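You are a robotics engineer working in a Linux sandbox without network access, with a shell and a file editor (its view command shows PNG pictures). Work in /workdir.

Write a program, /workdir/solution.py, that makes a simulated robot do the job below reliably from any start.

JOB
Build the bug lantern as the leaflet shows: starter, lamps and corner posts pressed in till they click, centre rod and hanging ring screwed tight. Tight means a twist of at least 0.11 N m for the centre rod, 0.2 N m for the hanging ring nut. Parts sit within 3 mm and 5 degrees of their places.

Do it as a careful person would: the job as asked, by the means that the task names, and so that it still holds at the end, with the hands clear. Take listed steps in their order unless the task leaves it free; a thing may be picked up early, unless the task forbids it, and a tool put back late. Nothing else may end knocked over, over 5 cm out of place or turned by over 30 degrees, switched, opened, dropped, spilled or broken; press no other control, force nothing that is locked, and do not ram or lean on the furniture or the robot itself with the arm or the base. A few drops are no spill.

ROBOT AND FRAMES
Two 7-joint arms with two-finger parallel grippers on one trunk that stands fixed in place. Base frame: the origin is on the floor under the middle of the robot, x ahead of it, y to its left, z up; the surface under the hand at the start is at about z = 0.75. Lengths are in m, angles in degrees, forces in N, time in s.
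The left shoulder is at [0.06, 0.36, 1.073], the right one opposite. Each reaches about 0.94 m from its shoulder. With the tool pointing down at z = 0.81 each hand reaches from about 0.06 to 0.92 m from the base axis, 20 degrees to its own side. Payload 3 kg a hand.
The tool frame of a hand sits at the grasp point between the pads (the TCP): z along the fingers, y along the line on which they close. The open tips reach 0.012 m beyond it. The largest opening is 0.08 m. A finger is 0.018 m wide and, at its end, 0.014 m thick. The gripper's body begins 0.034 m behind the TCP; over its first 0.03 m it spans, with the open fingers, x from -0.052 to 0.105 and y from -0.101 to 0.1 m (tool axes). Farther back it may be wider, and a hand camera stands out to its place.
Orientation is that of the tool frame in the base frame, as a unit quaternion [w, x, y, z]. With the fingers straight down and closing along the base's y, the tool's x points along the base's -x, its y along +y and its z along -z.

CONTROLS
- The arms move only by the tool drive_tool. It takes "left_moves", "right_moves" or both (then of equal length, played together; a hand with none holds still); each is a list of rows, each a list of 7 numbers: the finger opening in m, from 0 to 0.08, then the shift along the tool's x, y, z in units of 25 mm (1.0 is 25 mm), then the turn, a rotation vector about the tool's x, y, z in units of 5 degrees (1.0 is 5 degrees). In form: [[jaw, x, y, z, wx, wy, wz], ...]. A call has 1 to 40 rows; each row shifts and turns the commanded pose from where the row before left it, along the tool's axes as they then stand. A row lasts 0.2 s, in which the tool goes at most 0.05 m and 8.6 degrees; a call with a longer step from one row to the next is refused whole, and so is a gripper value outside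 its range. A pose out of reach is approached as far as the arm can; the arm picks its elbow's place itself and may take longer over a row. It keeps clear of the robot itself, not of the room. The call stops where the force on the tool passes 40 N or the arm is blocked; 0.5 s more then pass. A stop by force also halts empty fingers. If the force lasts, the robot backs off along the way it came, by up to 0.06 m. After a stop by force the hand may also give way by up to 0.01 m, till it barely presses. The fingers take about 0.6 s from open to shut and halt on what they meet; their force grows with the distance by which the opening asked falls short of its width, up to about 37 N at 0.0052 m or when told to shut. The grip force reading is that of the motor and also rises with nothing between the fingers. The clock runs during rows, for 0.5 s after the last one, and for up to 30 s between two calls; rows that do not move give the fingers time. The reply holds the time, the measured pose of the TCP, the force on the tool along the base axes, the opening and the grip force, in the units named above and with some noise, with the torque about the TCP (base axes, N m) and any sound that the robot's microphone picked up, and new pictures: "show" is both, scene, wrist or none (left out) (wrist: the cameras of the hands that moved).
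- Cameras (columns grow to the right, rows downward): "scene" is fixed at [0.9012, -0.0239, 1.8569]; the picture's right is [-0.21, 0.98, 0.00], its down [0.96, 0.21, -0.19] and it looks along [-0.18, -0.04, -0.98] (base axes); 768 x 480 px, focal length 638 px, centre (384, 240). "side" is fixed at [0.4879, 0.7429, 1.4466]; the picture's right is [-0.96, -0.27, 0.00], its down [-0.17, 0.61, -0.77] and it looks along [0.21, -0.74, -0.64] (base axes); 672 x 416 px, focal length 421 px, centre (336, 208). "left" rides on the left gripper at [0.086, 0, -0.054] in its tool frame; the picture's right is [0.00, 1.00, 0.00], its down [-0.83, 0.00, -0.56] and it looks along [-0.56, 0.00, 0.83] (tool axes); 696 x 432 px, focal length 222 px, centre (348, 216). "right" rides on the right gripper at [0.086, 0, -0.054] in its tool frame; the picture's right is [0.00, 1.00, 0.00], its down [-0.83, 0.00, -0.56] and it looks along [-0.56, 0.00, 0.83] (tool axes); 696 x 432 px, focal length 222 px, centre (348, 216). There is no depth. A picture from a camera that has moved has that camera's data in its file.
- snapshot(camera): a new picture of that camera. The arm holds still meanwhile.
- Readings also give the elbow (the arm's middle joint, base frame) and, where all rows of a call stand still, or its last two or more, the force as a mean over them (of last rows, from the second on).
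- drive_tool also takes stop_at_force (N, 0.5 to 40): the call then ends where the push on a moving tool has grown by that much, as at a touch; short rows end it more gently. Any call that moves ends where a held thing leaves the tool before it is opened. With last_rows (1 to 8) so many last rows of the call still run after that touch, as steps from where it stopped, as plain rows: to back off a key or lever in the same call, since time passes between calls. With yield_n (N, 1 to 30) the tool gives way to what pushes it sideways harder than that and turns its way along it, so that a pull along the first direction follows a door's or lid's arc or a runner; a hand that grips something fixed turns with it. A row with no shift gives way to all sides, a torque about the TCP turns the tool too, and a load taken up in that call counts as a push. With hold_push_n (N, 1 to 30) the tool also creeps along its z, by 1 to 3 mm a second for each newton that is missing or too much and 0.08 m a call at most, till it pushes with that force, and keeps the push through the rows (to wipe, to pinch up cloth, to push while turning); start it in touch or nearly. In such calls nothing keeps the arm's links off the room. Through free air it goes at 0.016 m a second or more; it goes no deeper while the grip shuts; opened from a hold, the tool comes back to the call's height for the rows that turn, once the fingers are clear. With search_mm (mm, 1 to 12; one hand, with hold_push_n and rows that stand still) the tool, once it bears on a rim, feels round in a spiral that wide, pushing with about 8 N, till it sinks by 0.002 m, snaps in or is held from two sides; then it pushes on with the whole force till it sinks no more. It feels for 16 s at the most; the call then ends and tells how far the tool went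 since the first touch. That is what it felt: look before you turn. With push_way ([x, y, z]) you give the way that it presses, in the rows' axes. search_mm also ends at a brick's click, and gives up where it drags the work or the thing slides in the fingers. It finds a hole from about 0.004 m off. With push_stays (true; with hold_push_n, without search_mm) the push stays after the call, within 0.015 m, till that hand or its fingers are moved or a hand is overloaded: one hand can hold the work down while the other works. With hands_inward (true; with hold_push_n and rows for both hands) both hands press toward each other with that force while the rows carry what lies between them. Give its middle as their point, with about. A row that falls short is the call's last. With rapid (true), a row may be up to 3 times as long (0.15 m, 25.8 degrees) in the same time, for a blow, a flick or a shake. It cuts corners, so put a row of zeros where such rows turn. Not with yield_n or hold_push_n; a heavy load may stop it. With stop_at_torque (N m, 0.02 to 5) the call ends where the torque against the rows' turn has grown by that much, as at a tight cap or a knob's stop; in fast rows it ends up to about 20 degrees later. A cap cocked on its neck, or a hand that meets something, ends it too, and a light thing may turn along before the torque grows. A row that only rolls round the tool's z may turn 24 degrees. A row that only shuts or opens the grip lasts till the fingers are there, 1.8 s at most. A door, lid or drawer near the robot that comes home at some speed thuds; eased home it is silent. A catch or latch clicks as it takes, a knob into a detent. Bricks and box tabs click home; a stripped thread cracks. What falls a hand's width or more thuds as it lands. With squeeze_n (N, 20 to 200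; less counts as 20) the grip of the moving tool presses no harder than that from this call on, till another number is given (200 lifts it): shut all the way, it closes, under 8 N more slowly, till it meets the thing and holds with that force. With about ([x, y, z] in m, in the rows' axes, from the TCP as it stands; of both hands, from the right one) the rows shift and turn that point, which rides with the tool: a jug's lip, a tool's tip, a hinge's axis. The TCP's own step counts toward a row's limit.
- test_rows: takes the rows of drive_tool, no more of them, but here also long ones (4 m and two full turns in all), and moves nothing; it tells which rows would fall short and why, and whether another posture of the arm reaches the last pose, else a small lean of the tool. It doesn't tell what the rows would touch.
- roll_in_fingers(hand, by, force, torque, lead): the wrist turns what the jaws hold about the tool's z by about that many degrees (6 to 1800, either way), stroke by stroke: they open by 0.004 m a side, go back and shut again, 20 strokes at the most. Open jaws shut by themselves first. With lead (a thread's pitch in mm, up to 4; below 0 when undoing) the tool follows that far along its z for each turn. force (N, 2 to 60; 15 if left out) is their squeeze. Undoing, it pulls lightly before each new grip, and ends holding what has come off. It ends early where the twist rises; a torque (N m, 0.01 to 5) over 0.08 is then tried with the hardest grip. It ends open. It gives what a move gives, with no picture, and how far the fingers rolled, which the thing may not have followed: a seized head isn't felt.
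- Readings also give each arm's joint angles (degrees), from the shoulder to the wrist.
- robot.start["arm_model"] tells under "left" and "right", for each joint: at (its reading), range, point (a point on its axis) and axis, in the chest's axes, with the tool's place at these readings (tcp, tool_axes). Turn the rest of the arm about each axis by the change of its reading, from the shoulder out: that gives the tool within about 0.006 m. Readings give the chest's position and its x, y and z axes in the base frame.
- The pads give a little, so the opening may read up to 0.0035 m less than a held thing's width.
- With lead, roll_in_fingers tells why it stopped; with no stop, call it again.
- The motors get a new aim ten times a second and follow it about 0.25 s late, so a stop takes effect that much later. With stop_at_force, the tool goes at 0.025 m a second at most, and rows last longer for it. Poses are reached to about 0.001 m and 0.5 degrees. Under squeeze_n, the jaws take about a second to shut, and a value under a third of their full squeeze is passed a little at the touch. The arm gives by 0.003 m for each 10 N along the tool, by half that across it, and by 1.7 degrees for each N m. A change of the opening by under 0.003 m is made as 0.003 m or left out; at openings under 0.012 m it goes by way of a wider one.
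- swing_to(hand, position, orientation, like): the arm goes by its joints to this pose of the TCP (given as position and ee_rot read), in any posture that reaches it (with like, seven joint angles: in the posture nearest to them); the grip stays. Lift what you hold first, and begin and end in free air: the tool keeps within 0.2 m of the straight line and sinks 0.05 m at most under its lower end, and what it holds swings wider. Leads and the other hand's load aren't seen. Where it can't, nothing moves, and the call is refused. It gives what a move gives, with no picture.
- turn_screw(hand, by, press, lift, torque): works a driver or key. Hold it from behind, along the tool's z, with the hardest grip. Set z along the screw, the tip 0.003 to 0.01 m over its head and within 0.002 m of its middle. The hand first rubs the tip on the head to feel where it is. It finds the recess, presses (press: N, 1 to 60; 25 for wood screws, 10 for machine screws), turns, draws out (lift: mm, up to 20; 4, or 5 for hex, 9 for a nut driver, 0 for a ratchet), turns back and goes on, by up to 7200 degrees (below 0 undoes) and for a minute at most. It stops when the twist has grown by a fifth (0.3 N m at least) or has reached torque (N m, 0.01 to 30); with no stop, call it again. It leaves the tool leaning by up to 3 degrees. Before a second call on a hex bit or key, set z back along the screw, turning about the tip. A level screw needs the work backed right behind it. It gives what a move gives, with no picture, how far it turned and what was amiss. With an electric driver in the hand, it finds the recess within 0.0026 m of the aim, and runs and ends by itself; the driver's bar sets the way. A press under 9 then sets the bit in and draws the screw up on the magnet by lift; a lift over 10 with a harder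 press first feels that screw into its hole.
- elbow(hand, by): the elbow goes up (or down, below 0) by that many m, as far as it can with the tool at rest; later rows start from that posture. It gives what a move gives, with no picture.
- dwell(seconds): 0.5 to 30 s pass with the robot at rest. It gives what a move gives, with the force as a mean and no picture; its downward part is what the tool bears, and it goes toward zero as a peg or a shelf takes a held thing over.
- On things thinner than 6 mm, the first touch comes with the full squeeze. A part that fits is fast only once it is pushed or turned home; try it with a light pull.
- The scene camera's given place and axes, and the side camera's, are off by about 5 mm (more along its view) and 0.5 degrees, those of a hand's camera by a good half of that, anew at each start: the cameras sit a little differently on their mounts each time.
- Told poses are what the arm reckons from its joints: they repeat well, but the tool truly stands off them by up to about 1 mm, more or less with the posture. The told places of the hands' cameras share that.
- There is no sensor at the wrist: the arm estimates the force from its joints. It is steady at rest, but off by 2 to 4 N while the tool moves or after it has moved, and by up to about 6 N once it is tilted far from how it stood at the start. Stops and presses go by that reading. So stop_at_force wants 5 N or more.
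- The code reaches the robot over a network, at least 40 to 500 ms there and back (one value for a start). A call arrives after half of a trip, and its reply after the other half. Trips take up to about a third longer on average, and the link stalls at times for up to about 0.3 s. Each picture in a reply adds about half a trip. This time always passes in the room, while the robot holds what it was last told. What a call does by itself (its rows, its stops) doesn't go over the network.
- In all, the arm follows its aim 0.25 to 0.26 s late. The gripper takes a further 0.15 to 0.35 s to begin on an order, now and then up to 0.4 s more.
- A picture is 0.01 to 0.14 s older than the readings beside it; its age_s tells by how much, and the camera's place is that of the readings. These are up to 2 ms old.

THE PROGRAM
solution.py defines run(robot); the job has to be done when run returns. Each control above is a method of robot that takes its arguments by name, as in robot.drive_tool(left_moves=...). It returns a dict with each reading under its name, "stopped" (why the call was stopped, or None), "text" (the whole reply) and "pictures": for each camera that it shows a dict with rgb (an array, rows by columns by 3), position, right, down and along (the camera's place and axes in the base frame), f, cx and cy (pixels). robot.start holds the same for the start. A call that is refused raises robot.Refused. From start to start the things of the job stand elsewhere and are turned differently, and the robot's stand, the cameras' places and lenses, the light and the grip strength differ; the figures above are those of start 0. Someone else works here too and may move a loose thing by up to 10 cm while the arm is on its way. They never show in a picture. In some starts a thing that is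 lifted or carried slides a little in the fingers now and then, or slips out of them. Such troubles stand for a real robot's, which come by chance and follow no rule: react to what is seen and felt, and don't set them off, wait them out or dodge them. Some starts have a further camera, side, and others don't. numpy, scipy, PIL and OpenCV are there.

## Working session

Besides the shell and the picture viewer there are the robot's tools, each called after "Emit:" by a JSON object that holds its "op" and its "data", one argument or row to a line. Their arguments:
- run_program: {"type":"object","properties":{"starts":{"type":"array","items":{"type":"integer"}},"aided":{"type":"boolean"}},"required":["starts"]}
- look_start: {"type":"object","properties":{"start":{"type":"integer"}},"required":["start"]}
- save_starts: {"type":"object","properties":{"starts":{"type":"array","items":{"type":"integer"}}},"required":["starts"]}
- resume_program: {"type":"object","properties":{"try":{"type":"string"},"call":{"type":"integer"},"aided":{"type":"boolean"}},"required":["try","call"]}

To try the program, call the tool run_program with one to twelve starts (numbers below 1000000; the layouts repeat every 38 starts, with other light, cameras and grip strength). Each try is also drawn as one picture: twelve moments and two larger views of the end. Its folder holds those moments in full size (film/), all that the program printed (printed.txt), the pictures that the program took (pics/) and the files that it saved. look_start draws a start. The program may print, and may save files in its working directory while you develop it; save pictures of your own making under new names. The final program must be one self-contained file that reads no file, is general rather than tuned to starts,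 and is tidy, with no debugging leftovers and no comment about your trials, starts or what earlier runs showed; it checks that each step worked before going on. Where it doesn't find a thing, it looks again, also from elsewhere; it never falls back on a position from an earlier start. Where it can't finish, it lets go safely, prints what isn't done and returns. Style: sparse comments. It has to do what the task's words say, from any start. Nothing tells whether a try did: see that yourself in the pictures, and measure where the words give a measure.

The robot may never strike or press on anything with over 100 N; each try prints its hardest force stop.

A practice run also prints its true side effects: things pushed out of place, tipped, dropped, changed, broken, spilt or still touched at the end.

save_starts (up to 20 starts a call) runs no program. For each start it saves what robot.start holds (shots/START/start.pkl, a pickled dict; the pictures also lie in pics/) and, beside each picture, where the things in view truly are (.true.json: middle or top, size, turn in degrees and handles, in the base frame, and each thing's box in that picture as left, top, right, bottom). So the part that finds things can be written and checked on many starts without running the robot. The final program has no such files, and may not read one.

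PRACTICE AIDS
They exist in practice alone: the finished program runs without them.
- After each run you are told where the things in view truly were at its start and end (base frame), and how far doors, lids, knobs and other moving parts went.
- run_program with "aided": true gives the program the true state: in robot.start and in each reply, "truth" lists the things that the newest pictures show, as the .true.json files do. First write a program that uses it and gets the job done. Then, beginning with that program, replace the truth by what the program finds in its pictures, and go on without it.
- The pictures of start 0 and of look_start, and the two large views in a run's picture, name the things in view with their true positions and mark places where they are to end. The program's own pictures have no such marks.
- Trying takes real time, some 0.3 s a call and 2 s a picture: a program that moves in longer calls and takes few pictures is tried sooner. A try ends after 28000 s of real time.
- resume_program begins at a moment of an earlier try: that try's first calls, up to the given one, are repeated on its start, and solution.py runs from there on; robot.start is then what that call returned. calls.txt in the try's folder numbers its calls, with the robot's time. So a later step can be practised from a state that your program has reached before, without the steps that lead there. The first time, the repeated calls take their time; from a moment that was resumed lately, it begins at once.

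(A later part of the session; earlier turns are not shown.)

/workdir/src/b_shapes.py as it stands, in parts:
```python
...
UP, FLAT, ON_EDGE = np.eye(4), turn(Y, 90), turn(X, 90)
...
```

Emit:
{"op": "run_program", "data": {
  "starts": [16,17,18,19,20,22,24,25,26,28,30,31],
  "aided": true
}}

```text
start 16: the program ran to its end; ended at 1007 s after 393 calls; force stops 0; side effects: bl grid0 is still touched; bl grid1 is still touched; picture: runs/024_start16/film.png
truly, at the start (base frame, m): bug lantern base middle [0.732, 0.097, 0.773], turned -89.0 degrees; guard panel middle [0.668, 0.508, 0.806], turned 0.0 degrees; guard panel middle [0.668, 0.458, 0.806], turned 0.0 degrees; guard panel middle [0.668, 0.408, 0.806], turned 0.0 degrees; guard panel middle [0.668, 0.358, 0.806], turned 0.0 degrees; wire grid middle [0.668, 0.304, 0.804], turned 0.0 degrees; wire grid middle [0.668, 0.254, 0.804], turned 0.0 degrees; lantern roof middle [0.685, -0.112, 0.772], turned 0.0 degrees; corner post middle [0.795, 0.26, 0.814], turned 0.0 degrees; corner post middle [0.795, 0.34, 0.814], turned 0.0 degrees; corner post middle [0.795, 0.42, 0.814], turned 0.0 degrees; corner post middle [0.795, 0.5, 0.814], turned 0.0 degrees; violet lamp middle [0.74, -0.29, 0.806], turned 0.0 degrees; violet lamp middle [0.9, -0.207, 0.758], turned -115.0 degrees; lamp starter middle [0.62, -0.305, 0.771], turned 0.0 degrees; centre rod middle [0.805, -0.225, 0.834], turned 0.0 degrees
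truly, at the end (base frame, m): bug lantern base middle [0.657, 0.089, 0.773], turned -87.0 degrees; guard panel middle [0.662, 0.469, 0.806], turned 5.0 degrees; guard panel middle [0.666, 0.419, 0.806], turned 5.0 degrees; guard panel middle [0.635, 0.1, 0.84], turned -87.0 degrees; guard panel middle [0.676, 0.316, 0.806], turned 5.0 degrees; wire grid middle [0.687, 0.07, 0.846], turned -86.0 degrees; wire grid middle [0.682, 0.087, 0.846], turned -86.0 degrees; lantern roof middle [0.685, -0.112, 0.772], turned 0.0 degrees; corner post middle [0.811, 0.234, 0.814], turned 5.0 degrees; corner post middle [0.804, 0.313, 0.814], turned 5.0 degrees; corner post middle [0.797, 0.393, 0.814], turned 5.0 degrees; corner post middle [0.789, 0.472, 0.814], turned 5.0 degrees; violet lamp middle [0.74, -0.29, 0.806], turned 0.0 degrees; violet lamp middle [0.9, -0.207, 0.758], turned -115.0 degrees; lamp starter middle [0.62, -0.305, 0.771], turned 0.0 degrees; centre rod middle [0.805, -0.225, 0.834], turned 0.0 degrees

start 17: the program ran to its end; ended at 1001 s after 361 calls; force stops 0; side effects: bl guard0 on the floor; picture: runs/024_start17/film.png
truly, at the start (base frame, m): bug lantern base middle [0.763, 0.093, 0.773], turned -94.0 degrees; guard panel middle [0.668, 0.508, 0.806], turned 0.0 degrees; guard panel middle [0.668, 0.458, 0.806], turned 0.0 degrees; guard panel middle [0.668, 0.408, 0.806], turned 0.0 degrees; guard panel middle [0.668, 0.358, 0.806], turned 0.0 degrees; wire grid middle [0.668, 0.304, 0.804], turned 0.0 degrees; wire grid middle [0.668, 0.254, 0.804], turned 0.0 degrees; lantern roof middle [0.685, -0.112, 0.772], turned 0.0 degrees; corner post middle [0.795, 0.26, 0.814], turned 0.0 degrees; corner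 post middle [0.795, 0.34, 0.814], turned 0.0 degrees; corner post middle [0.795, 0.42, 0.814], turned 0.0 degrees; corner post middle [0.795, 0.5, 0.814], turned 0.0 degrees; violet lamp middle [0.909, -0.237, 0.758], turned 108.0 degrees; violet lamp middle [0.87, -0.384, 0.758], turned 162.0 degrees; lamp starter middle [0.62, -0.305, 0.771], turned 0.0 degrees; centre rod middle [0.805, -0.225, 0.834], turned 0.0 degrees
truly, at the end (base frame, m): bug lantern base middle [0.657, 0.097, 0.773], turned -91.0 degrees; guard panel middle [0.413, 0.099, 0.002], turned 120.0 degrees; guard panel middle [0.662, 0.164, 0.846], turned -1.0 degrees; guard panel middle [0.655, -0.029, 0.786], turned 0.0 degrees; guard panel middle [0.659, 0.042, 0.845], turned 178.0 degrees; wire grid middle [0.703, 0.237, 0.765], turned 6.0 degrees; wire grid middle [0.687, 0.096, 0.83], turned -91.0 degrees; lantern roof middle [0.685, -0.112, 0.772], turned 0.0 degrees; corner post middle [0.793, 0.274, 0.814], turned 0.0 degrees; corner post middle [0.794, 0.354, 0.814], turned 0.0 degrees; corner post middle [0.794, 0.434, 0.814], turned 0.0 degrees; corner post middle [0.794, 0.514, 0.814], turned -1.0 degrees; violet lamp middle [0.909, -0.237, 0.758], turned 108.0 degrees; violet lamp middle [0.87, -0.384, 0.758], turned 162.0 degrees; lamp starter middle [0.62, -0.305, 0.771], turned 0.0 degrees; centre rod middle [0.805, -0.225, 0.834], turned 0.0 degrees

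start 18: the program ran to its end; ended at 852 s after 341 calls; force stops 0; side effects: none; picture: runs/024_start18/film.png
truly, at the start (base frame, m): bug lantern base middle [0.736, 0.055, 0.773], turned -95.0 degrees; guard panel middle [0.668, 0.458, 0.806], turned 0.0 degrees; guard panel middle [0.668, 0.408, 0.806], turned 0.0 degrees; guard panel middle [0.668, 0.358, 0.806], turned 0.0 degrees; guard panel middle [0.668, 0.308, 0.806], turned 0.0 degrees; wire grid middle [0.668, 0.254, 0.804], turned 0.0 degrees; wire grid middle [0.668, 0.204, 0.804], turned 0.0 degrees; lantern roof middle [0.677, -0.158, 0.772], turned 2.0 degrees; corner post middle [0.795, 0.21, 0.814], turned 0.0 degrees; corner post middle [0.795, 0.29, 0.814], turned 0.0 degrees; corner post middle [0.795, 0.37, 0.814], turned 0.0 degrees; corner post middle [0.795, 0.45, 0.814], turned 0.0 degrees; violet lamp middle [0.902, -0.355, 0.758], turned -166.0 degrees; violet lamp middle [0.904, -0.227, 0.758], turned -86.0 degrees; lamp starter middle [0.618, -0.353, 0.771], turned 2.0 degrees; centre rod middle [0.8, -0.267, 0.834], turned 2.0 degrees
truly, at the end (base frame, m): bug lantern base middle [0.654, 0.05, 0.773], turned -93.0 degrees; guard panel middle [0.81, 0.045, 0.752], turned -89.0 degrees; guard panel middle [0.657, 0.116, 0.846], turned -3.0 degrees; guard panel middle [0.65, -0.016, 0.846], turned -2.0 degrees; guard panel middle [0.59, 0.054, 0.846], turned -92.0 degrees; wire grid middle [0.713, 0.179, 0.76], turned -3.0 degrees; wire grid middle [0.683, 0.049, 0.83], turned -93.0 degrees; lantern roof middle [0.677, -0.158, 0.772], turned 2.0 degrees; corner post middle [0.792, 0.242, 0.814], turned 0.0 degrees; corner post middle [0.792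, 0.322, 0.814], turned 0.0 degrees; corner post middle [0.792, 0.402, 0.814], turned 0.0 degrees; corner post middle [0.792, 0.482, 0.814], turned 0.0 degrees; violet lamp middle [0.902, -0.355, 0.758], turned -166.0 degrees; violet lamp middle [0.904, -0.227, 0.758], turned -86.0 degrees; lamp starter middle [0.618, -0.353, 0.771], turned 2.0 degrees; centre rod middle [0.8, -0.267, 0.834], turned 2.0 degrees

start 19: the program ran to its end; ended at 869 s after 294 calls; force stops 0; side effects: none; picture: runs/024_start19/film.png
truly, at the start (base frame, m): bug lantern base middle [0.728, -0.011, 0.773], turned -90.0 degrees; guard panel middle [0.668, 0.408, 0.806], turned 0.0 degrees; guard panel middle [0.668, 0.358, 0.806], turned 0.0 degrees; guard panel middle [0.668, 0.308, 0.806], turned 0.0 degrees; guard panel middle [0.668, 0.258, 0.806], turned 0.0 degrees; wire grid middle [0.668, 0.204, 0.804], turned 0.0 degrees; wire grid middle [0.668, 0.154, 0.804], turned 0.0 degrees; lantern roof middle [0.673, -0.221, 0.772], turned 1.0 degrees; corner post middle [0.795, 0.16, 0.814], turned 0.0 degrees; corner post middle [0.795, 0.24, 0.814], turned 0.0 degrees; corner post middle [0.795, 0.32, 0.814], turned 0.0 degrees; corner post middle [0.795, 0.4, 0.814], turned 0.0 degrees; violet lamp middle [0.732, -0.398, 0.806], turned 1.0 degrees; violet lamp middle [0.882, -0.251, 0.758], turned 72.0 degrees; lamp starter middle [0.613, -0.416, 0.771], turned 1.0 degrees; centre rod middle [0.796, -0.331, 0.834], turned 1.0 degrees
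truly, at the end (base frame, m): bug lantern base middle [0.651, -0.004, 0.773], turned -90.0 degrees; guard panel middle [0.681, 0.471, 0.759], turned 1.0 degrees; guard panel middle [0.672, 0.405, 0.806], turned 1.0 degrees; guard panel middle [0.651, -0.132, 0.785], turned 0.0 degrees; guard panel middle [0.773, -0.008, 0.775], turned -90.0 degrees; wire grid middle [0.622, -0.003, 0.83], turned -90.0 degrees; wire grid middle [0.678, -0.005, 0.83], turned -90.0 degrees; lantern roof middle [0.673, -0.221, 0.772], turned 1.0 degrees; corner post middle [0.803, 0.159, 0.814], turned 1.0 degrees; corner post middle [0.802, 0.239, 0.814], turned 1.0 degrees; corner post middle [0.8, 0.319, 0.814], turned 1.0 degrees; corner post middle [0.799, 0.399, 0.814], turned 1.0 degrees; violet lamp middle [0.732, -0.398, 0.806], turned 1.0 degrees; violet lamp middle [0.882, -0.251, 0.758], turned 72.0 degrees; lamp starter middle [0.613, -0.416, 0.771], turned 1.0 degrees; centre rod middle [0.796, -0.331, 0.834], turned 1.0 degrees

start 20: the program ran to its end; ended at 861 s after 343 calls; force stops 1, the hardest at 41 N; side effects: none; picture: runs/024_start20/film.png
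truly, at the start (base frame, m): bug lantern base middle [0.74, 0.107, 0.773], turned -94.0 degrees; guard panel middle [0.681, 0.507, 0.806], turned 2.0 degrees; guard panel middle [0.682, 0.457, 0.806], turned 2.0 degrees; guard panel middle [0.684, 0.407, 0.806], turned 2.0 degrees; guard panel middle [0.685, 0.357, 0.806], turned 2.0 degrees; wire grid middle [0.687, 0.303, 0.804], turned 2.0 degrees; wire grid middle [0.689, 0.253, 0.804], turned 2.0 degrees; lantern roof middle [0.673, -0.125, 0.772], turned 3.0 degrees; corner post middle [0.815, 0.263, 0.814], turned 2.0 degrees; corner post middle [0.813, 0.343, 0.814], turned 2.0 degrees; corner post middle [0.81, 0.423, 0.814], turned 2.0 degrees; corner post middle [0.808, 0.503, 0.814], turned 2.0 degrees; violet lamp middle [0.904, -0.326, 0.758], turned 42.0 degrees; violet lamp middle [0.903, -0.154, 0.758], turned -150.0 degrees; lamp starter middle [0.617, -0.321, 0.771], turned 3.0 degrees; centre rod middle [0.798, -0.233, 0.834], turned 3.0 degrees
truly, at the end (base frame, m): bug lantern base middle [0.658, 0.093, 0.773], turned -92.0 degrees; guard panel middle [0.678, 0.595, 0.764], turned 1.0 degrees; guard panel middle [0.686, 0.618, 0.763], turned 1.0 degrees; guard panel middle [0.659, 0.158, 0.846], turned -2.0 degrees; guard panel middle [0.723, 0.091, 0.846], turned 88.0 degrees; wire grid middle [0.687, 0.093, 0.83], turned -92.0 degrees; wire grid middle [0.63, 0.095, 0.83], turned -92.0 degrees; lantern roof middle [0.673, -0.125, 0.772], turned 3.0 degrees; corner post middle [0.815, 0.313, 0.814], turned 1.0 degrees; corner post middle [0.814, 0.393, 0.814], turned 1.0 degrees; corner post middle [0.812, 0.473, 0.814], turned 1.0 degrees; corner post middle [0.811, 0.553, 0.814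], turned 1.0 degrees; violet lamp middle [0.904, -0.326, 0.758], turned 42.0 degrees; violet lamp middle [0.903, -0.154, 0.758], turned -150.0 degrees; lamp starter middle [0.617, -0.321, 0.771], turned 3.0 degrees; centre rod middle [0.798, -0.233, 0.834], turned 3.0 degrees

start 22: the program ran to its end; ended at 769 s after 291 calls; force stops 0; side effects: bl guard2 on the floor; picture: runs/024_start22/film.png
truly, at the start (base frame, m): bug lantern base middle [0.727, -0.01, 0.773], turned 85.0 degrees; guard panel middle [0.718, 0.408, 0.806], turned 0.0 degrees; guard panel middle [0.718, 0.358, 0.806], turned 0.0 degrees; guard panel middle [0.718, 0.308, 0.806], turned 0.0 degrees; guard panel middle [0.718, 0.258, 0.806], turned 0.0 degrees; wire grid middle [0.718, 0.204, 0.804], turned 0.0 degrees; wire grid middle [0.718, 0.154, 0.804], turned 0.0 degrees; lantern roof middle [0.729, -0.218, 0.772], turned 0.0 degrees; corner post middle [0.845, 0.16, 0.814], turned 0.0 degrees; corner post middle [0.845, 0.24, 0.814], turned 0.0 degrees; corner post middle [0.845, 0.32, 0.814], turned 0.0 degrees; corner post middle [0.845, 0.4, 0.814], turned 0.0 degrees; violet lamp middle [0.815, -0.388, 0.806], turned 101.0 degrees; violet lamp middle [0.926, -0.458, 0.758], turned 29.0 degrees; lamp starter middle [0.666, -0.411, 0.771], turned 0.0 degrees; centre rod middle [0.85, -0.33, 0.834], turned 0.0 degrees
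truly, at the end (base frame, m): bug lantern base middle [0.701, -0.004, 0.773], turned 90.0 degrees; guard panel middle [0.702, 0.062, 0.846], turned 0.0 degrees; guard panel middle [0.768, -0.005, 0.846], turned -90.0 degrees; guard panel middle [0.426, -0.006, 0.002], turned -93.0 degrees; guard panel middle [0.703, -0.069, 0.846], turned 179.0 degrees; wire grid middle [0.755, 0.13, 0.76], turned 3.0 degrees; wire grid middle [0.728, -0.004, 0.83], turned -90.0 degrees; lantern roof middle [0.729, -0.218, 0.772], turned 0.0 degrees; corner post middle [0.863, 0.197, 0.814], turned 5.0 degrees; corner post middle [0.858, 0.277, 0.814], turned 4.0 degrees; corner post middle [0.854, 0.357, 0.814], turned 4.0 degrees; corner post middle [0.85, 0.436, 0.814], turned 4.0 degrees; violet lamp middle [0.815, -0.388, 0.806], turned 101.0 degrees; violet lamp middle [0.926, -0.458, 0.758], turned 29.0 degrees; lamp starter middle [0.666, -0.411, 0.771], turned 0.0 degrees; centre rod middle [0.85, -0.33, 0.834], turned 0.0 degrees

start 24: the program ran to its end; ended at 976 s after 309 calls; force stops 0; side effects: none; picture: runs/024_start24/film.png
truly, at the start (base frame, m): bug lantern base middle [0.689, 0.053, 0.773], turned -85.0 degrees; guard panel middle [0.668, 0.458, 0.806], turned 0.0 degrees; guard panel middle [0.668, 0.408, 0.806], turned 0.0 degrees; guard panel middle [0.668, 0.358, 0.806], turned 0.0 degrees; guard panel middle [0.668, 0.308, 0.806], turned 0.0 degrees; wire grid middle [0.668, 0.254, 0.804], turned 0.0 degrees; wire grid middle [0.668, 0.204, 0.804], turned 0.0 degrees; lantern roof middle [0.685, -0.162, 0.772], turned 0.0 degrees; corner post middle [0.795, 0.21, 0.814], turned 0.0 degrees; corner post middle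 [0.795, 0.29, 0.814], turned 0.0 degrees; corner post middle [0.795, 0.37, 0.814], turned 0.0 degrees; corner post middle [0.795, 0.45, 0.814], turned 0.0 degrees; violet lamp middle [0.756, -0.415, 0.758], turned -177.0 degrees; violet lamp middle [0.915, -0.233, 0.758], turned -72.0 degrees; lamp starter middle [0.62, -0.355, 0.771], turned 0.0 degrees; centre rod middle [0.805, -0.275, 0.834], turned 0.0 degrees
truly, at the end (base frame, m): bug lantern base middle [0.657, 0.052, 0.773], turned -90.0 degrees; guard panel middle [0.646, 0.118, 0.846], turned 0.0 degrees; guard panel middle [0.632, 0.056, 0.798], turned 90.0 degrees; guard panel middle [0.659, -0.015, 0.846], turned 0.0 degrees; guard panel middle [0.667, 0.329, 0.806], turned 1.0 degrees; wire grid middle [0.664, 0.303, 0.798], turned 1.0 degrees; wire grid middle [0.686, 0.052, 0.83], turned -90.0 degrees; lantern roof middle [0.685, -0.162, 0.772], turned 0.0 degrees; corner post middle [0.795, 0.228, 0.814], turned 1.0 degrees; corner post middle [0.794, 0.308, 0.814], turned 1.0 degrees; corner post middle [0.793, 0.388, 0.814], turned 1.0 degrees; corner post middle [0.792, 0.468, 0.814], turned 1.0 degrees; violet lamp middle [0.756, -0.415, 0.758], turned -177.0 degrees; violet lamp middle [0.915, -0.233, 0.758], turned -72.0 degrees; lamp starter middle [0.62, -0.355, 0.771], turned 0.0 degrees; centre rod middle [0.805, -0.275, 0.834], turned 0.0 degrees

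start 25: the program ran to its end; ended at 1002 s after 332 calls; force stops 0; side effects: none; picture: runs/024_start25/film.png
truly, at the start (base frame, m): bug lantern base middle [0.712, 0.099, 0.773], turned -92.0 degrees; guard panel middle [0.668, 0.508, 0.806], turned 0.0 degrees; guard panel middle [0.668, 0.458, 0.806], turned 0.0 degrees; guard panel middle [0.668, 0.408, 0.806], turned 0.0 degrees; guard panel middle [0.668, 0.358, 0.806], turned 0.0 degrees; wire grid middle [0.668, 0.304, 0.804], turned 0.0 degrees; wire grid middle [0.668, 0.254, 0.804], turned 0.0 degrees; lantern roof middle [0.667, -0.119, 0.772], turned 4.0 degrees; corner post middle [0.795, 0.26, 0.814], turned 0.0 degrees; corner post middle [0.795, 0.34, 0.814], turned 0.0 degrees; corner post middle [0.795, 0.42, 0.814], turned 0.0 degrees; corner post middle [0.795, 0.5, 0.814], turned 0.0 degrees; violet lamp middle [0.913, -0.193, 0.758], turned -30.0 degrees; violet lamp middle [0.776, -0.363, 0.758], turned 3.0 degrees; lamp starter middle [0.616, -0.316, 0.771], turned 4.0 degrees; centre rod middle [0.795, -0.223, 0.834], turned 4.0 degrees
truly, at the end (base frame, m): bug lantern base middle [0.649, 0.096, 0.773], turned -91.0 degrees; guard panel middle [0.666, 0.569, 0.759], turned -1.0 degrees; guard panel middle [0.694, 0.096, 0.842], turned -91.0 degrees; guard panel middle [0.583, 0.099, 0.846], turned -91.0 degrees; guard panel middle [0.668, 0.361, 0.806], turned 0.0 degrees; wire grid middle [0.688, 0.335, 0.798], turned 0.0 degrees; wire grid middle [0.675, 0.095, 0.83], turned -91.0 degrees; lantern roof middle [0.667, -0.119, 0.772], turned 4.0 degrees; corner post middle [0.795, 0.259, 0.814], turned 0.0 degrees; corner post middle [0.795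, 0.34, 0.814], turned 0.0 degrees; corner post middle [0.795, 0.42, 0.814], turned 0.0 degrees; corner post middle [0.795, 0.5, 0.814], turned 0.0 degrees; violet lamp middle [0.913, -0.193, 0.758], turned -30.0 degrees; violet lamp middle [0.776, -0.363, 0.758], turned 3.0 degrees; lamp starter middle [0.616, -0.316, 0.771], turned 4.0 degrees; centre rod middle [0.795, -0.223, 0.834], turned 4.0 degrees

start 26: the program ran to its end; ended at 872 s after 296 calls; force stops 0; side effects: none; picture: runs/024_start26/film.png
truly, at the start (base frame, m): bug lantern base middle [0.732, 0.011, 0.773], turned 177.0 degrees; guard panel middle [0.668, 0.408, 0.806], turned 0.0 degrees; guard panel middle [0.668, 0.358, 0.806], turned 0.0 degrees; guard panel middle [0.668, 0.308, 0.806], turned 0.0 degrees; guard panel middle [0.668, 0.258, 0.806], turned 0.0 degrees; wire grid middle [0.668, 0.204, 0.804], turned 0.0 degrees; wire grid middle [0.668, 0.154, 0.804], turned 0.0 degrees; lantern roof middle [0.678, -0.213, 0.772], turned 1.0 degrees; corner post middle [0.795, 0.16, 0.814], turned 0.0 degrees; corner post middle [0.795, 0.24, 0.814], turned 0.0 degrees; corner post middle [0.795, 0.32, 0.814], turned 0.0 degrees; corner post middle [0.795, 0.4, 0.814], turned 0.0 degrees; violet lamp middle [0.916, -0.439, 0.758], turned -80.0 degrees; violet lamp middle [0.795, -0.39, 0.806], turned 1.0 degrees; lamp starter middle [0.616, -0.407, 0.771], turned 1.0 degrees; centre rod middle [0.799, -0.325, 0.834], turned 1.0 degrees
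truly, at the end (base frame, m): bug lantern base middle [0.659, 0.001, 0.773], turned 180.0 degrees; guard panel middle [0.809, -0.004, 0.752], turned -93.0 degrees; guard panel middle [0.661, 0.486, 0.758], turned 0.0 degrees; guard panel middle [0.659, -0.065, 0.846], turned 0.0 degrees; guard panel middle [0.658, 0.067, 0.846], turned 0.0 degrees; wire grid middle [0.726, 0.132, 0.766], turned 0.0 degrees; wire grid middle [0.659, -0.028, 0.83], turned 0.0 degrees; lantern roof middle [0.678, -0.213, 0.772], turned 1.0 degrees; corner post middle [0.794, 0.163, 0.814], turned 0.0 degrees; corner post middle [0.794, 0.243, 0.814], turned 0.0 degrees; corner post middle [0.795, 0.323, 0.814], turned 0.0 degrees; corner post middle [0.795, 0.403, 0.814], turned 0.0 degrees; violet lamp middle [0.916, -0.439, 0.758], turned -80.0 degrees; violet lamp middle [0.795, -0.39, 0.806], turned 1.0 degrees; lamp starter middle [0.616, -0.407, 0.771], turned 1.0 degrees; centre rod middle [0.799, -0.325, 0.834], turned 1.0 degrees

start 28: the program ran to its end; ended at 799 s after 265 calls; force stops 0; side effects: none; picture: runs/024_start28/film.png
truly, at the start (base frame, m): bug lantern base middle [0.729, 0.0, 0.773], turned -168.0 degrees; guard panel middle [0.718, 0.408, 0.806], turned 0.0 degrees; guard panel middle [0.718, 0.358, 0.806], turned 0.0 degrees; guard panel middle [0.718, 0.308, 0.806], turned 0.0 degrees; guard panel middle [0.718, 0.258, 0.806], turned 0.0 degrees; wire grid middle [0.718, 0.204, 0.804], turned 0.0 degrees; wire grid middle [0.718, 0.154, 0.804], turned 0.0 degrees; lantern roof middle [0.732, -0.225, 0.772], turned 0.0 degrees; corner post middle [0.845, 0.16, 0.814], turned 0.0 degrees; corner post middle [0.845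, 0.24, 0.814], turned 0.0 degrees; corner post middle [0.845, 0.32, 0.814], turned 0.0 degrees; corner post middle [0.845, 0.4, 0.814], turned 0.0 degrees; violet lamp middle [0.925, -0.29, 0.758], turned 87.0 degrees; violet lamp middle [0.957, -0.405, 0.802], turned 54.0 degrees; lamp starter middle [0.669, -0.418, 0.771], turned 0.0 degrees; centre rod middle [0.853, -0.337, 0.834], turned 0.0 degrees
truly, at the end (base frame, m): bug lantern base middle [0.71, -0.007, 0.773], turned -179.0 degrees; guard panel middle [0.711, -0.074, 0.846], turned 1.0 degrees; guard panel middle [0.708, 0.059, 0.846], turned 1.0 degrees; guard panel middle [0.775, -0.005, 0.846], turned -88.0 degrees; guard panel middle [0.711, 0.269, 0.772], turned 1.0 degrees; wire grid middle [0.718, 0.207, 0.804], turned 0.0 degrees; wire grid middle [0.719, 0.189, 0.801], turned 0.0 degrees; lantern roof middle [0.732, -0.225, 0.772], turned 0.0 degrees; corner post middle [0.845, 0.16, 0.814], turned 0.0 degrees; corner post middle [0.845, 0.24, 0.814], turned 0.0 degrees; corner post middle [0.845, 0.32, 0.814], turned 0.0 degrees; corner post middle [0.845, 0.4, 0.814], turned 0.0 degrees; violet lamp middle [0.925, -0.29, 0.758], turned 87.0 degrees; violet lamp middle [0.957, -0.405, 0.802], turned 54.0 degrees; lamp starter middle [0.669, -0.418, 0.771], turned 0.0 degrees; centre rod middle [0.853, -0.337, 0.834], turned 0.0 degrees

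start 30: the program ran to its end; ended at 891 s after 332 calls; force stops 0; side effects: none; picture: runs/024_start30/film.png
truly, at the start (base frame, m): bug lantern base middle [0.771, 0.097, 0.773], turned -91.0 degrees; guard panel middle [0.668, 0.508, 0.806], turned 0.0 degrees; guard panel middle [0.668, 0.458, 0.806], turned 0.0 degrees; guard panel middle [0.668, 0.408, 0.806], turned 0.0 degrees; guard panel middle [0.668, 0.358, 0.806], turned 0.0 degrees; wire grid middle [0.668, 0.304, 0.804], turned 0.0 degrees; wire grid middle [0.668, 0.254, 0.804], turned 0.0 degrees; lantern roof middle [0.677, -0.112, 0.772], turned 5.0 degrees; corner post middle [0.795, 0.26, 0.814], turned 0.0 degrees; corner post middle [0.795, 0.34, 0.814], turned 0.0 degrees; corner post middle [0.795, 0.42, 0.814], turned 0.0 degrees; corner post middle [0.795, 0.5, 0.814], turned 0.0 degrees; violet lamp middle [0.895, -0.343, 0.758], turned 31.0 degrees; violet lamp middle [0.89, -0.168, 0.758], turned 83.0 degrees; lamp starter middle [0.628, -0.31, 0.771], turned 5.0 degrees; centre rod middle [0.806, -0.215, 0.834], turned 5.0 degrees
truly, at the end (base frame, m): bug lantern base middle [0.654, 0.096, 0.773], turned -90.0 degrees; guard panel middle [0.72, 0.098, 0.846], turned -90.0 degrees; guard panel middle [0.69, 0.564, 0.764], turned -55.0 degrees; guard panel middle [0.655, 0.03, 0.846], turned 0.0 degrees; guard panel middle [0.654, 0.108, 0.798], turned 0.0 degrees; wire grid middle [0.669, 0.307, 0.804], turned -3.0 degrees; wire grid middle [0.669, 0.283, 0.799], turned -3.0 degrees; lantern roof middle [0.677, -0.112, 0.772], turned 5.0 degrees; corner post middle [0.794, 0.253, 0.814], turned -3.0 degrees; corner post middle [0.798,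 0.333, 0.814], turned -3.0 degrees; corner post middle [0.802, 0.413, 0.814], turned -2.0 degrees; corner post middle [0.806, 0.492, 0.814], turned -3.0 degrees; violet lamp middle [0.895, -0.343, 0.758], turned 31.0 degrees; violet lamp middle [0.89, -0.168, 0.758], turned 83.0 degrees; lamp starter middle [0.628, -0.31, 0.771], turned 5.0 degrees; centre rod middle [0.806, -0.215, 0.834], turned 5.0 degrees

start 31: the program ran to its end; ended at 1001 s after 377 calls; force stops 0; side effects: none; picture: runs/024_start31/film.png
truly, at the start (base frame, m): bug lantern base middle [0.717, 0.058, 0.773], turned 100.0 degrees; guard panel middle [0.668, 0.458, 0.806], turned 0.0 degrees; guard panel middle [0.668, 0.408, 0.806], turned 0.0 degrees; guard panel middle [0.668, 0.358, 0.806], turned 0.0 degrees; guard panel middle [0.668, 0.308, 0.806], turned 0.0 degrees; wire grid middle [0.668, 0.254, 0.804], turned 0.0 degrees; wire grid middle [0.668, 0.204, 0.804], turned 0.0 degrees; lantern roof middle [0.685, -0.162, 0.772], turned 0.0 degrees; corner post middle [0.795, 0.21, 0.814], turned 0.0 degrees; corner post middle [0.795, 0.29, 0.814], turned 0.0 degrees; corner post middle [0.795, 0.37, 0.814], turned 0.0 degrees; corner post middle [0.795, 0.45, 0.814], turned 0.0 degrees; violet lamp middle [0.895, -0.197, 0.758], turned -134.0 degrees; violet lamp middle [0.797, -0.381, 0.806], turned -82.0 degrees; lamp starter middle [0.62, -0.355, 0.771], turned 0.0 degrees; centre rod middle [0.805, -0.275, 0.834], turned 0.0 degrees
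truly, at the end (base frame, m): bug lantern base middle [0.658, 0.051, 0.773], turned 89.0 degrees; guard panel middle [0.678, 0.43, 0.806], turned -1.0 degrees; guard panel middle [0.672, 0.422, 0.806], turned -1.0 degrees; guard panel middle [0.809, 0.049, 0.752], turned -77.0 degrees; guard panel middle [0.67, 0.329, 0.806], turned -1.0 degrees; wire grid middle [0.685, 0.303, 0.798], turned -1.0 degrees; wire grid middle [0.687, 0.051, 0.83], turned -91.0 degrees; lantern roof middle [0.685, -0.162, 0.772], turned 0.0 degrees; corner post middle [0.795, 0.225, 0.814], turned -1.0 degrees; corner post middle [0.797, 0.306, 0.814], turned -1.0 degrees; corner post middle [0.798, 0.386, 0.814], turned -1.0 degrees; corner post middle [0.799, 0.466, 0.814], turned -1.0 degrees; violet lamp middle [0.895, -0.197, 0.758], turned -134.0 degrees; violet lamp middle [0.797, -0.381, 0.806], turned -82.0 degrees; lamp starter middle [0.62, -0.355, 0.771], turned 0.0 degrees; centre rod middle [0.805, -0.275, 0.834], turned 0.0 degrees
```

```bash
cd /workdir; cat > tmp/sm.sh <<'EOF'
#!/bin/bash
for d in /workdir/runs/$1_start*; do echo "== $(basename $d)"; awk '/LET FALL/{on=1} on' $d/log.txt | grep -E "LET FALL|TRUTH|PICK (wire|guard).*SCOOP|HAND OVER|SETBACK|GAVE UP|DONE (wire|guard)|BACK |pinched|CRASH" | sed -E 's/^ *[0-9]+ +([0-9]+) +[0-9]+ +/\1 /; s/spot\([^)]*\) //; s/ along.*drag None//; s/ along.*drag/ drag/; s/(lean [0-9]+) .*/\1/; s/guard |wire //g; s/SETBACK: (the )?/!/; s/cost /c/; s/SCOOP open /o/; s/jaws missed the \w+/missed/; s/lies otherwise than it seemed to/otherwise/; s/there is no way to take the \w+/noway/; s/PICK \w+ //; s/left at/L/; s/right at/R/; s/LET FALL/\n FALL/; s/(HAND OVER).*/\1/; s/0\.([0-9]+)/\1/g; s/\. / /g; s/[][(),]//g; s/  +/ /g; s/ None//;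 s/GAVE UP.*/GAVE UP/; s/[0-9]+ TRUTH//; s/(pinched [0-9]*\.?[0-9]).*/\1/' | tr '\n' ';' | sed 's/; FALL/\n FALL/g'; echo; done
EOF
chmod +x tmp/sm.sh; tmp/sm.sh 024
```

```text
== 024_start16
124 
 FALL grid; 664 274 817 24;171 L -13.7 -0 103.5 c22.0 o18 lean 14;231 pinched 4.7;316 !grid does not go in;393 !grid does not go in;420 !grid has shifted in the fingers;424 !grid has shifted in the fingers;424 GAVE UP;481 !missed;555 !missed;566 L -0 -0 98. c12.7 o18 lean 0;609 pinched 3.4;612 
 FALL grid;;636 L 0 0 98. c12.7 o18 lean 0;657 pinched 3.4;739 !grid does not go in;812 !grid does not go in;861 !grid has shifted in the fingers;912 BACK grid;1007 CRASH Traceback most recent call last:;
== 024_start17
164 
 FALL grid; 705 232 767 105;214 !noway;247 !noway;280 !noway;313 !noway;313 GAVE UP;345 
 FALL panel; 673 473 803 21;410 DONE panel;410 L 43.6 0 102 c15.4 o18 lean 21;419 !panel otherwise;422 L -0 0 107.5 c21.4 o18 lean 14;428 !panel otherwise;431 L 31.1 0 102 c15.0 o18 lean 21;453 pinched 7.7;478 !missed;519 DONE panel;519 L -0 -0 102. c12.5 o18 lean 0;540 pinched 2.7;593 BACK panel;708 BACK panel;708 L 0 -0 102. c12.7 o18 lean 5;748 pinched 2.7;767 DONE panel;813 !missed;824 L 0 0 2. c38.7 o25 lean 24;848 pinched 2.2;953 !panel does not go in;1001 CRASH Traceback most recent call last:;
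== 024_start18
121 
 FALL grid; 67 152 78 60;147 L 13.7 0 103.5 c29.3 o26 lean 3;179 pinched 2.0;194 DONE grid;202 !rack had moved;217 
 FALL grid; 658 192 765 104;241 L 59.1 -7.1 63.7 drag 18 -2 0. c202.3 o14 lean 0;299 L 59.1 -7.1 48.7 drag 18 -2 0. c203.4 o14 lean 0;347 L -59.1 6.1 52.4 drag 18 -2 0. c202.1 o14 lean 0;432 !noway;462 !noway;492 !noway;521 !noway;521 GAVE UP;568 DONE panel;585 
 FALL panel; 81 045 752 90 665 393 803 22;607 L -43.6 -0 102 c15.4 o18 lean 22;629 pinched 7.3;651 !missed;668 !rack had moved;671 L -0 -0 107.5 c27.1 o23 lean 30;695 pinched 2.6;710 DONE panel;725 
 FALL panel; 81 045 752 90 674 28 772 90;779 DONE panel;779 L -63.5 -0 14.7 c42.9 o23 lean 30;803 pinched 2.6;803 HAND OVER;843 DONE panel;
== 024_start19
151 
 FALL grid; in slot;204 DONE grid;222 
 FALL panel; 676 466 76 99;320 DONE panel;369 DONE panel;396 DONE panel;418 !noway;471 !noway;503 L 74.1 4.8 83.3 drag 27 0 0. c203 o9 lean 0;597 L 6.2 0 2 c33.7 o18 lean 0;640 pinched 2.6;750 !panel does not go in;818 !base is nowhere to be seen;818 GAVE UP;862 BACK panel;
== 024_start20
115 
 FALL grid; 671 201 778 63;170 DONE grid;193 !noway;202 L -43 0 50. c48.0 o37 lean 38;210 !grid otherwise;212 L -58.8 11 31.4 drag 18 1 0. c67.0 o14 lean 0;274 L 48.5 0 50 c59 o26 lean 39;300 pinched 2.0;300 HAND OVER;335 DONE grid;374 DONE panel;389 
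 FALL panel; 676 483 814 30;416 L 0 0 102. c15.3 o18 lean 30;439 pinched 9.0;463 !missed;495 L 12.4 0 107.5 c25.6 o18 lean 45;515 pinched 11.4;537 !missed;572 !missed;616 !missed;616 GAVE UP;669 
 FALL panel; 679 595 764 104 686 618 763 103;726 DONE panel;747 !noway;779 !noway;811 !noway;842 !noway;842 GAVE UP;
== 024_start22
133 
 FALL grid; 723 137 816 20;182 L 0 -0 98. c12.9 o18 lean 9;206 pinched 2.1;224 DONE grid;232 !rack had moved;249 
 FALL grid; 757 14 766 105;320 !noway;354 !noway;385 !noway;417 !noway;417 GAVE UP;465 DONE panel;482 
 FALL panel; 738 212 774 72;507 L 49.8 0 106 c28.0 o26 lean 13;530 pinched 2.1;553 DONE panel;559 !rack had moved;575 
 FALL panel; 733 283 772 90;642 DONE panel;642 L -63.5 -0 14.7 c42.1 o23 lean 30;679 !missed;691 L -63.5 0 14.7 c42.5 o23 lean 30;719 pinched 2.7;719 HAND OVER;760 DONE panel;
== 024_start24
141 
 FALL grid; 671 151 781 59;168 L 13.7 0 102 c21.0 o18 lean 14;199 pinched 2.6;216 DONE grid;237 
 FALL grid; 664 298 799 27;290 !noway;323 !noway;357 !noway;390 !noway;390 GAVE UP;443 DONE panel;464 
 FALL panel; 664 498 765 104;673 !missed;719 !panel otherwise;722 L -0 0 102. c12.8 o18 lean 0;744 pinched 2.6;768 DONE panel;810 DONE panel;810 L 58 -0 9.3 c39.0 o33 lean 33;841 pinched 0;866 !missed;899 L 63.5 0 37 c48.5 o23 lean 30;904 !panel otherwise;908 L 56 -0 -3.5 c52.8 o23 lean 19;939 pinched 2.2;966 DONE panel;
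== 024_start25
157 
 FALL grid; 687 336 798 30;205 !noway;236 !noway;268 !noway;299 !noway;299 GAVE UP;330 
 FALL panel; 666 569 759 98;472 DONE panel;502 DONE panel;608 !missed;697 !base was not where it had been;751 !base was not where it had been;787 DONE panel;809 !noway;922 !noway;940 L -0 0 2. c33.1 o18 lean 0;982 pinched 2.7;1001 CRASH Traceback most recent call last:;
== 024_start26
121 
 FALL grid; 672 103 781 60;146 R 9.1 0 102 c29 o18 lean 25;179 pinched 1.9;194 DONE grid;215 
 FALL grid; 679 132 766 105;245 R -59 7.9 63.4 drag 27 -0 0. c201.7 o14 lean 0;305 R -59 8.1 63.3 drag 18 -0 0. c201.5 o14 lean 0;398 !noway;429 !noway;460 !noway;492 !noway;492 GAVE UP;536 DONE panel;553 
 FALL panel; 809 -004 752 90 662 439 766 106;607 DONE panel;636 DONE panel;636 L -0 0 2. c38.2 o20 lean 29;672 !missed;725 !noway;778 !noway;831 !noway;831 GAVE UP;
== 024_start28
128 
 FALL grid; 719 189 801 21;175 !noway;207 !noway;240 !noway;273 !noway;273 GAVE UP;312 !noway;367 !noway;422 !noway;478 !noway;478 GAVE UP;544 DONE panel;560 
 FALL panel; 713 288 802 26;613 DONE panel;642 DONE panel;642 L -0 0 102. c13.6 o18 lean 14;673 !panel had moved;683 L 43.6 0 107.5 c35 o23 lean 30;715 !missed;748 !noway;782 !noway;782 GAVE UP;
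== 024_start30
123 
 FALL grid; 668 287 8 24;171 !noway;202 !noway;234 !noway;266 !noway;266 GAVE UP;288 !noway;299 !noway;310 !noway;321 !noway;321 GAVE UP;356 DONE panel;373 
 FALL panel; 665 423 803 21;454 DONE panel;498 !missed;530 L 6.2 -0 102 c17.2 o18 lean 13;557 pinched 6.5;580 !missed;653 DONE panel;653 L 0 0 102. c13.6 o18 lean 9;685 !panel had moved;695 L -62 -0 4. c49 o23 lean 24;729 !missed;741 L 43.6 0 -3.5 c59 o23 lean 28;780 !missed;813 L 43.6 -0 -3.5 c49.6 o23 lean 27;851 !missed;851 GAVE UP;
== 024_start31
146 
 FALL grid; 684 285 798 30;191 !noway;222 !noway;252 !noway;283 !noway;283 GAVE UP;314 
 FALL panel; 677 424 803 22;368 !missed;400 DONE panel;436 !missed;482 !missed;514 L 0 -0 102. c13.7 o18 lean 24;538 pinched 6.8;560 !missed;592 L -12.4 0 102 c14.8 o18 lean 22;617 pinched 7.2;639 !missed;639 GAVE UP;686 !noway;696 !noway;707 !noway;717 !noway;717 GAVE UP;730 !noway;815 !noway;856 !panel otherwise;858 L 0 -0 102. c12.7 o18 lean 0;873 pinched 2.9;876 
 FALL panel; 678 43 806 9 809 049 752 90;930 !noway;958 !noway;987 !noway;1001 CRASH Traceback most recent call last:;
```

```bash
cd /workdir; ls; wc -l src/*; cat tmp/build.sh
```

```text
__pycache__
pics
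runs
shots
solution.py
src
start0
tmp
   216 src/a_geom.py
   219 src/b_shapes.py
   446 src/c_vision.py
   181 src/d_hand.py
   521 src/e_plan.py
   660 src/f_job.py
    44 src/y_drop.py
   147 src/z_dev.py
  2434 total
#!/bin/bash
cd /workdir
if [ "$1" = final ]; then cat src/[a-f]_*.py | grep -v '# dev$' > solution.py; else cat src/[a-f]_*.py src/z_dev.py $1 > solution.py; fi
python3 -m py_compile solution.py && wc -l solution.py
```

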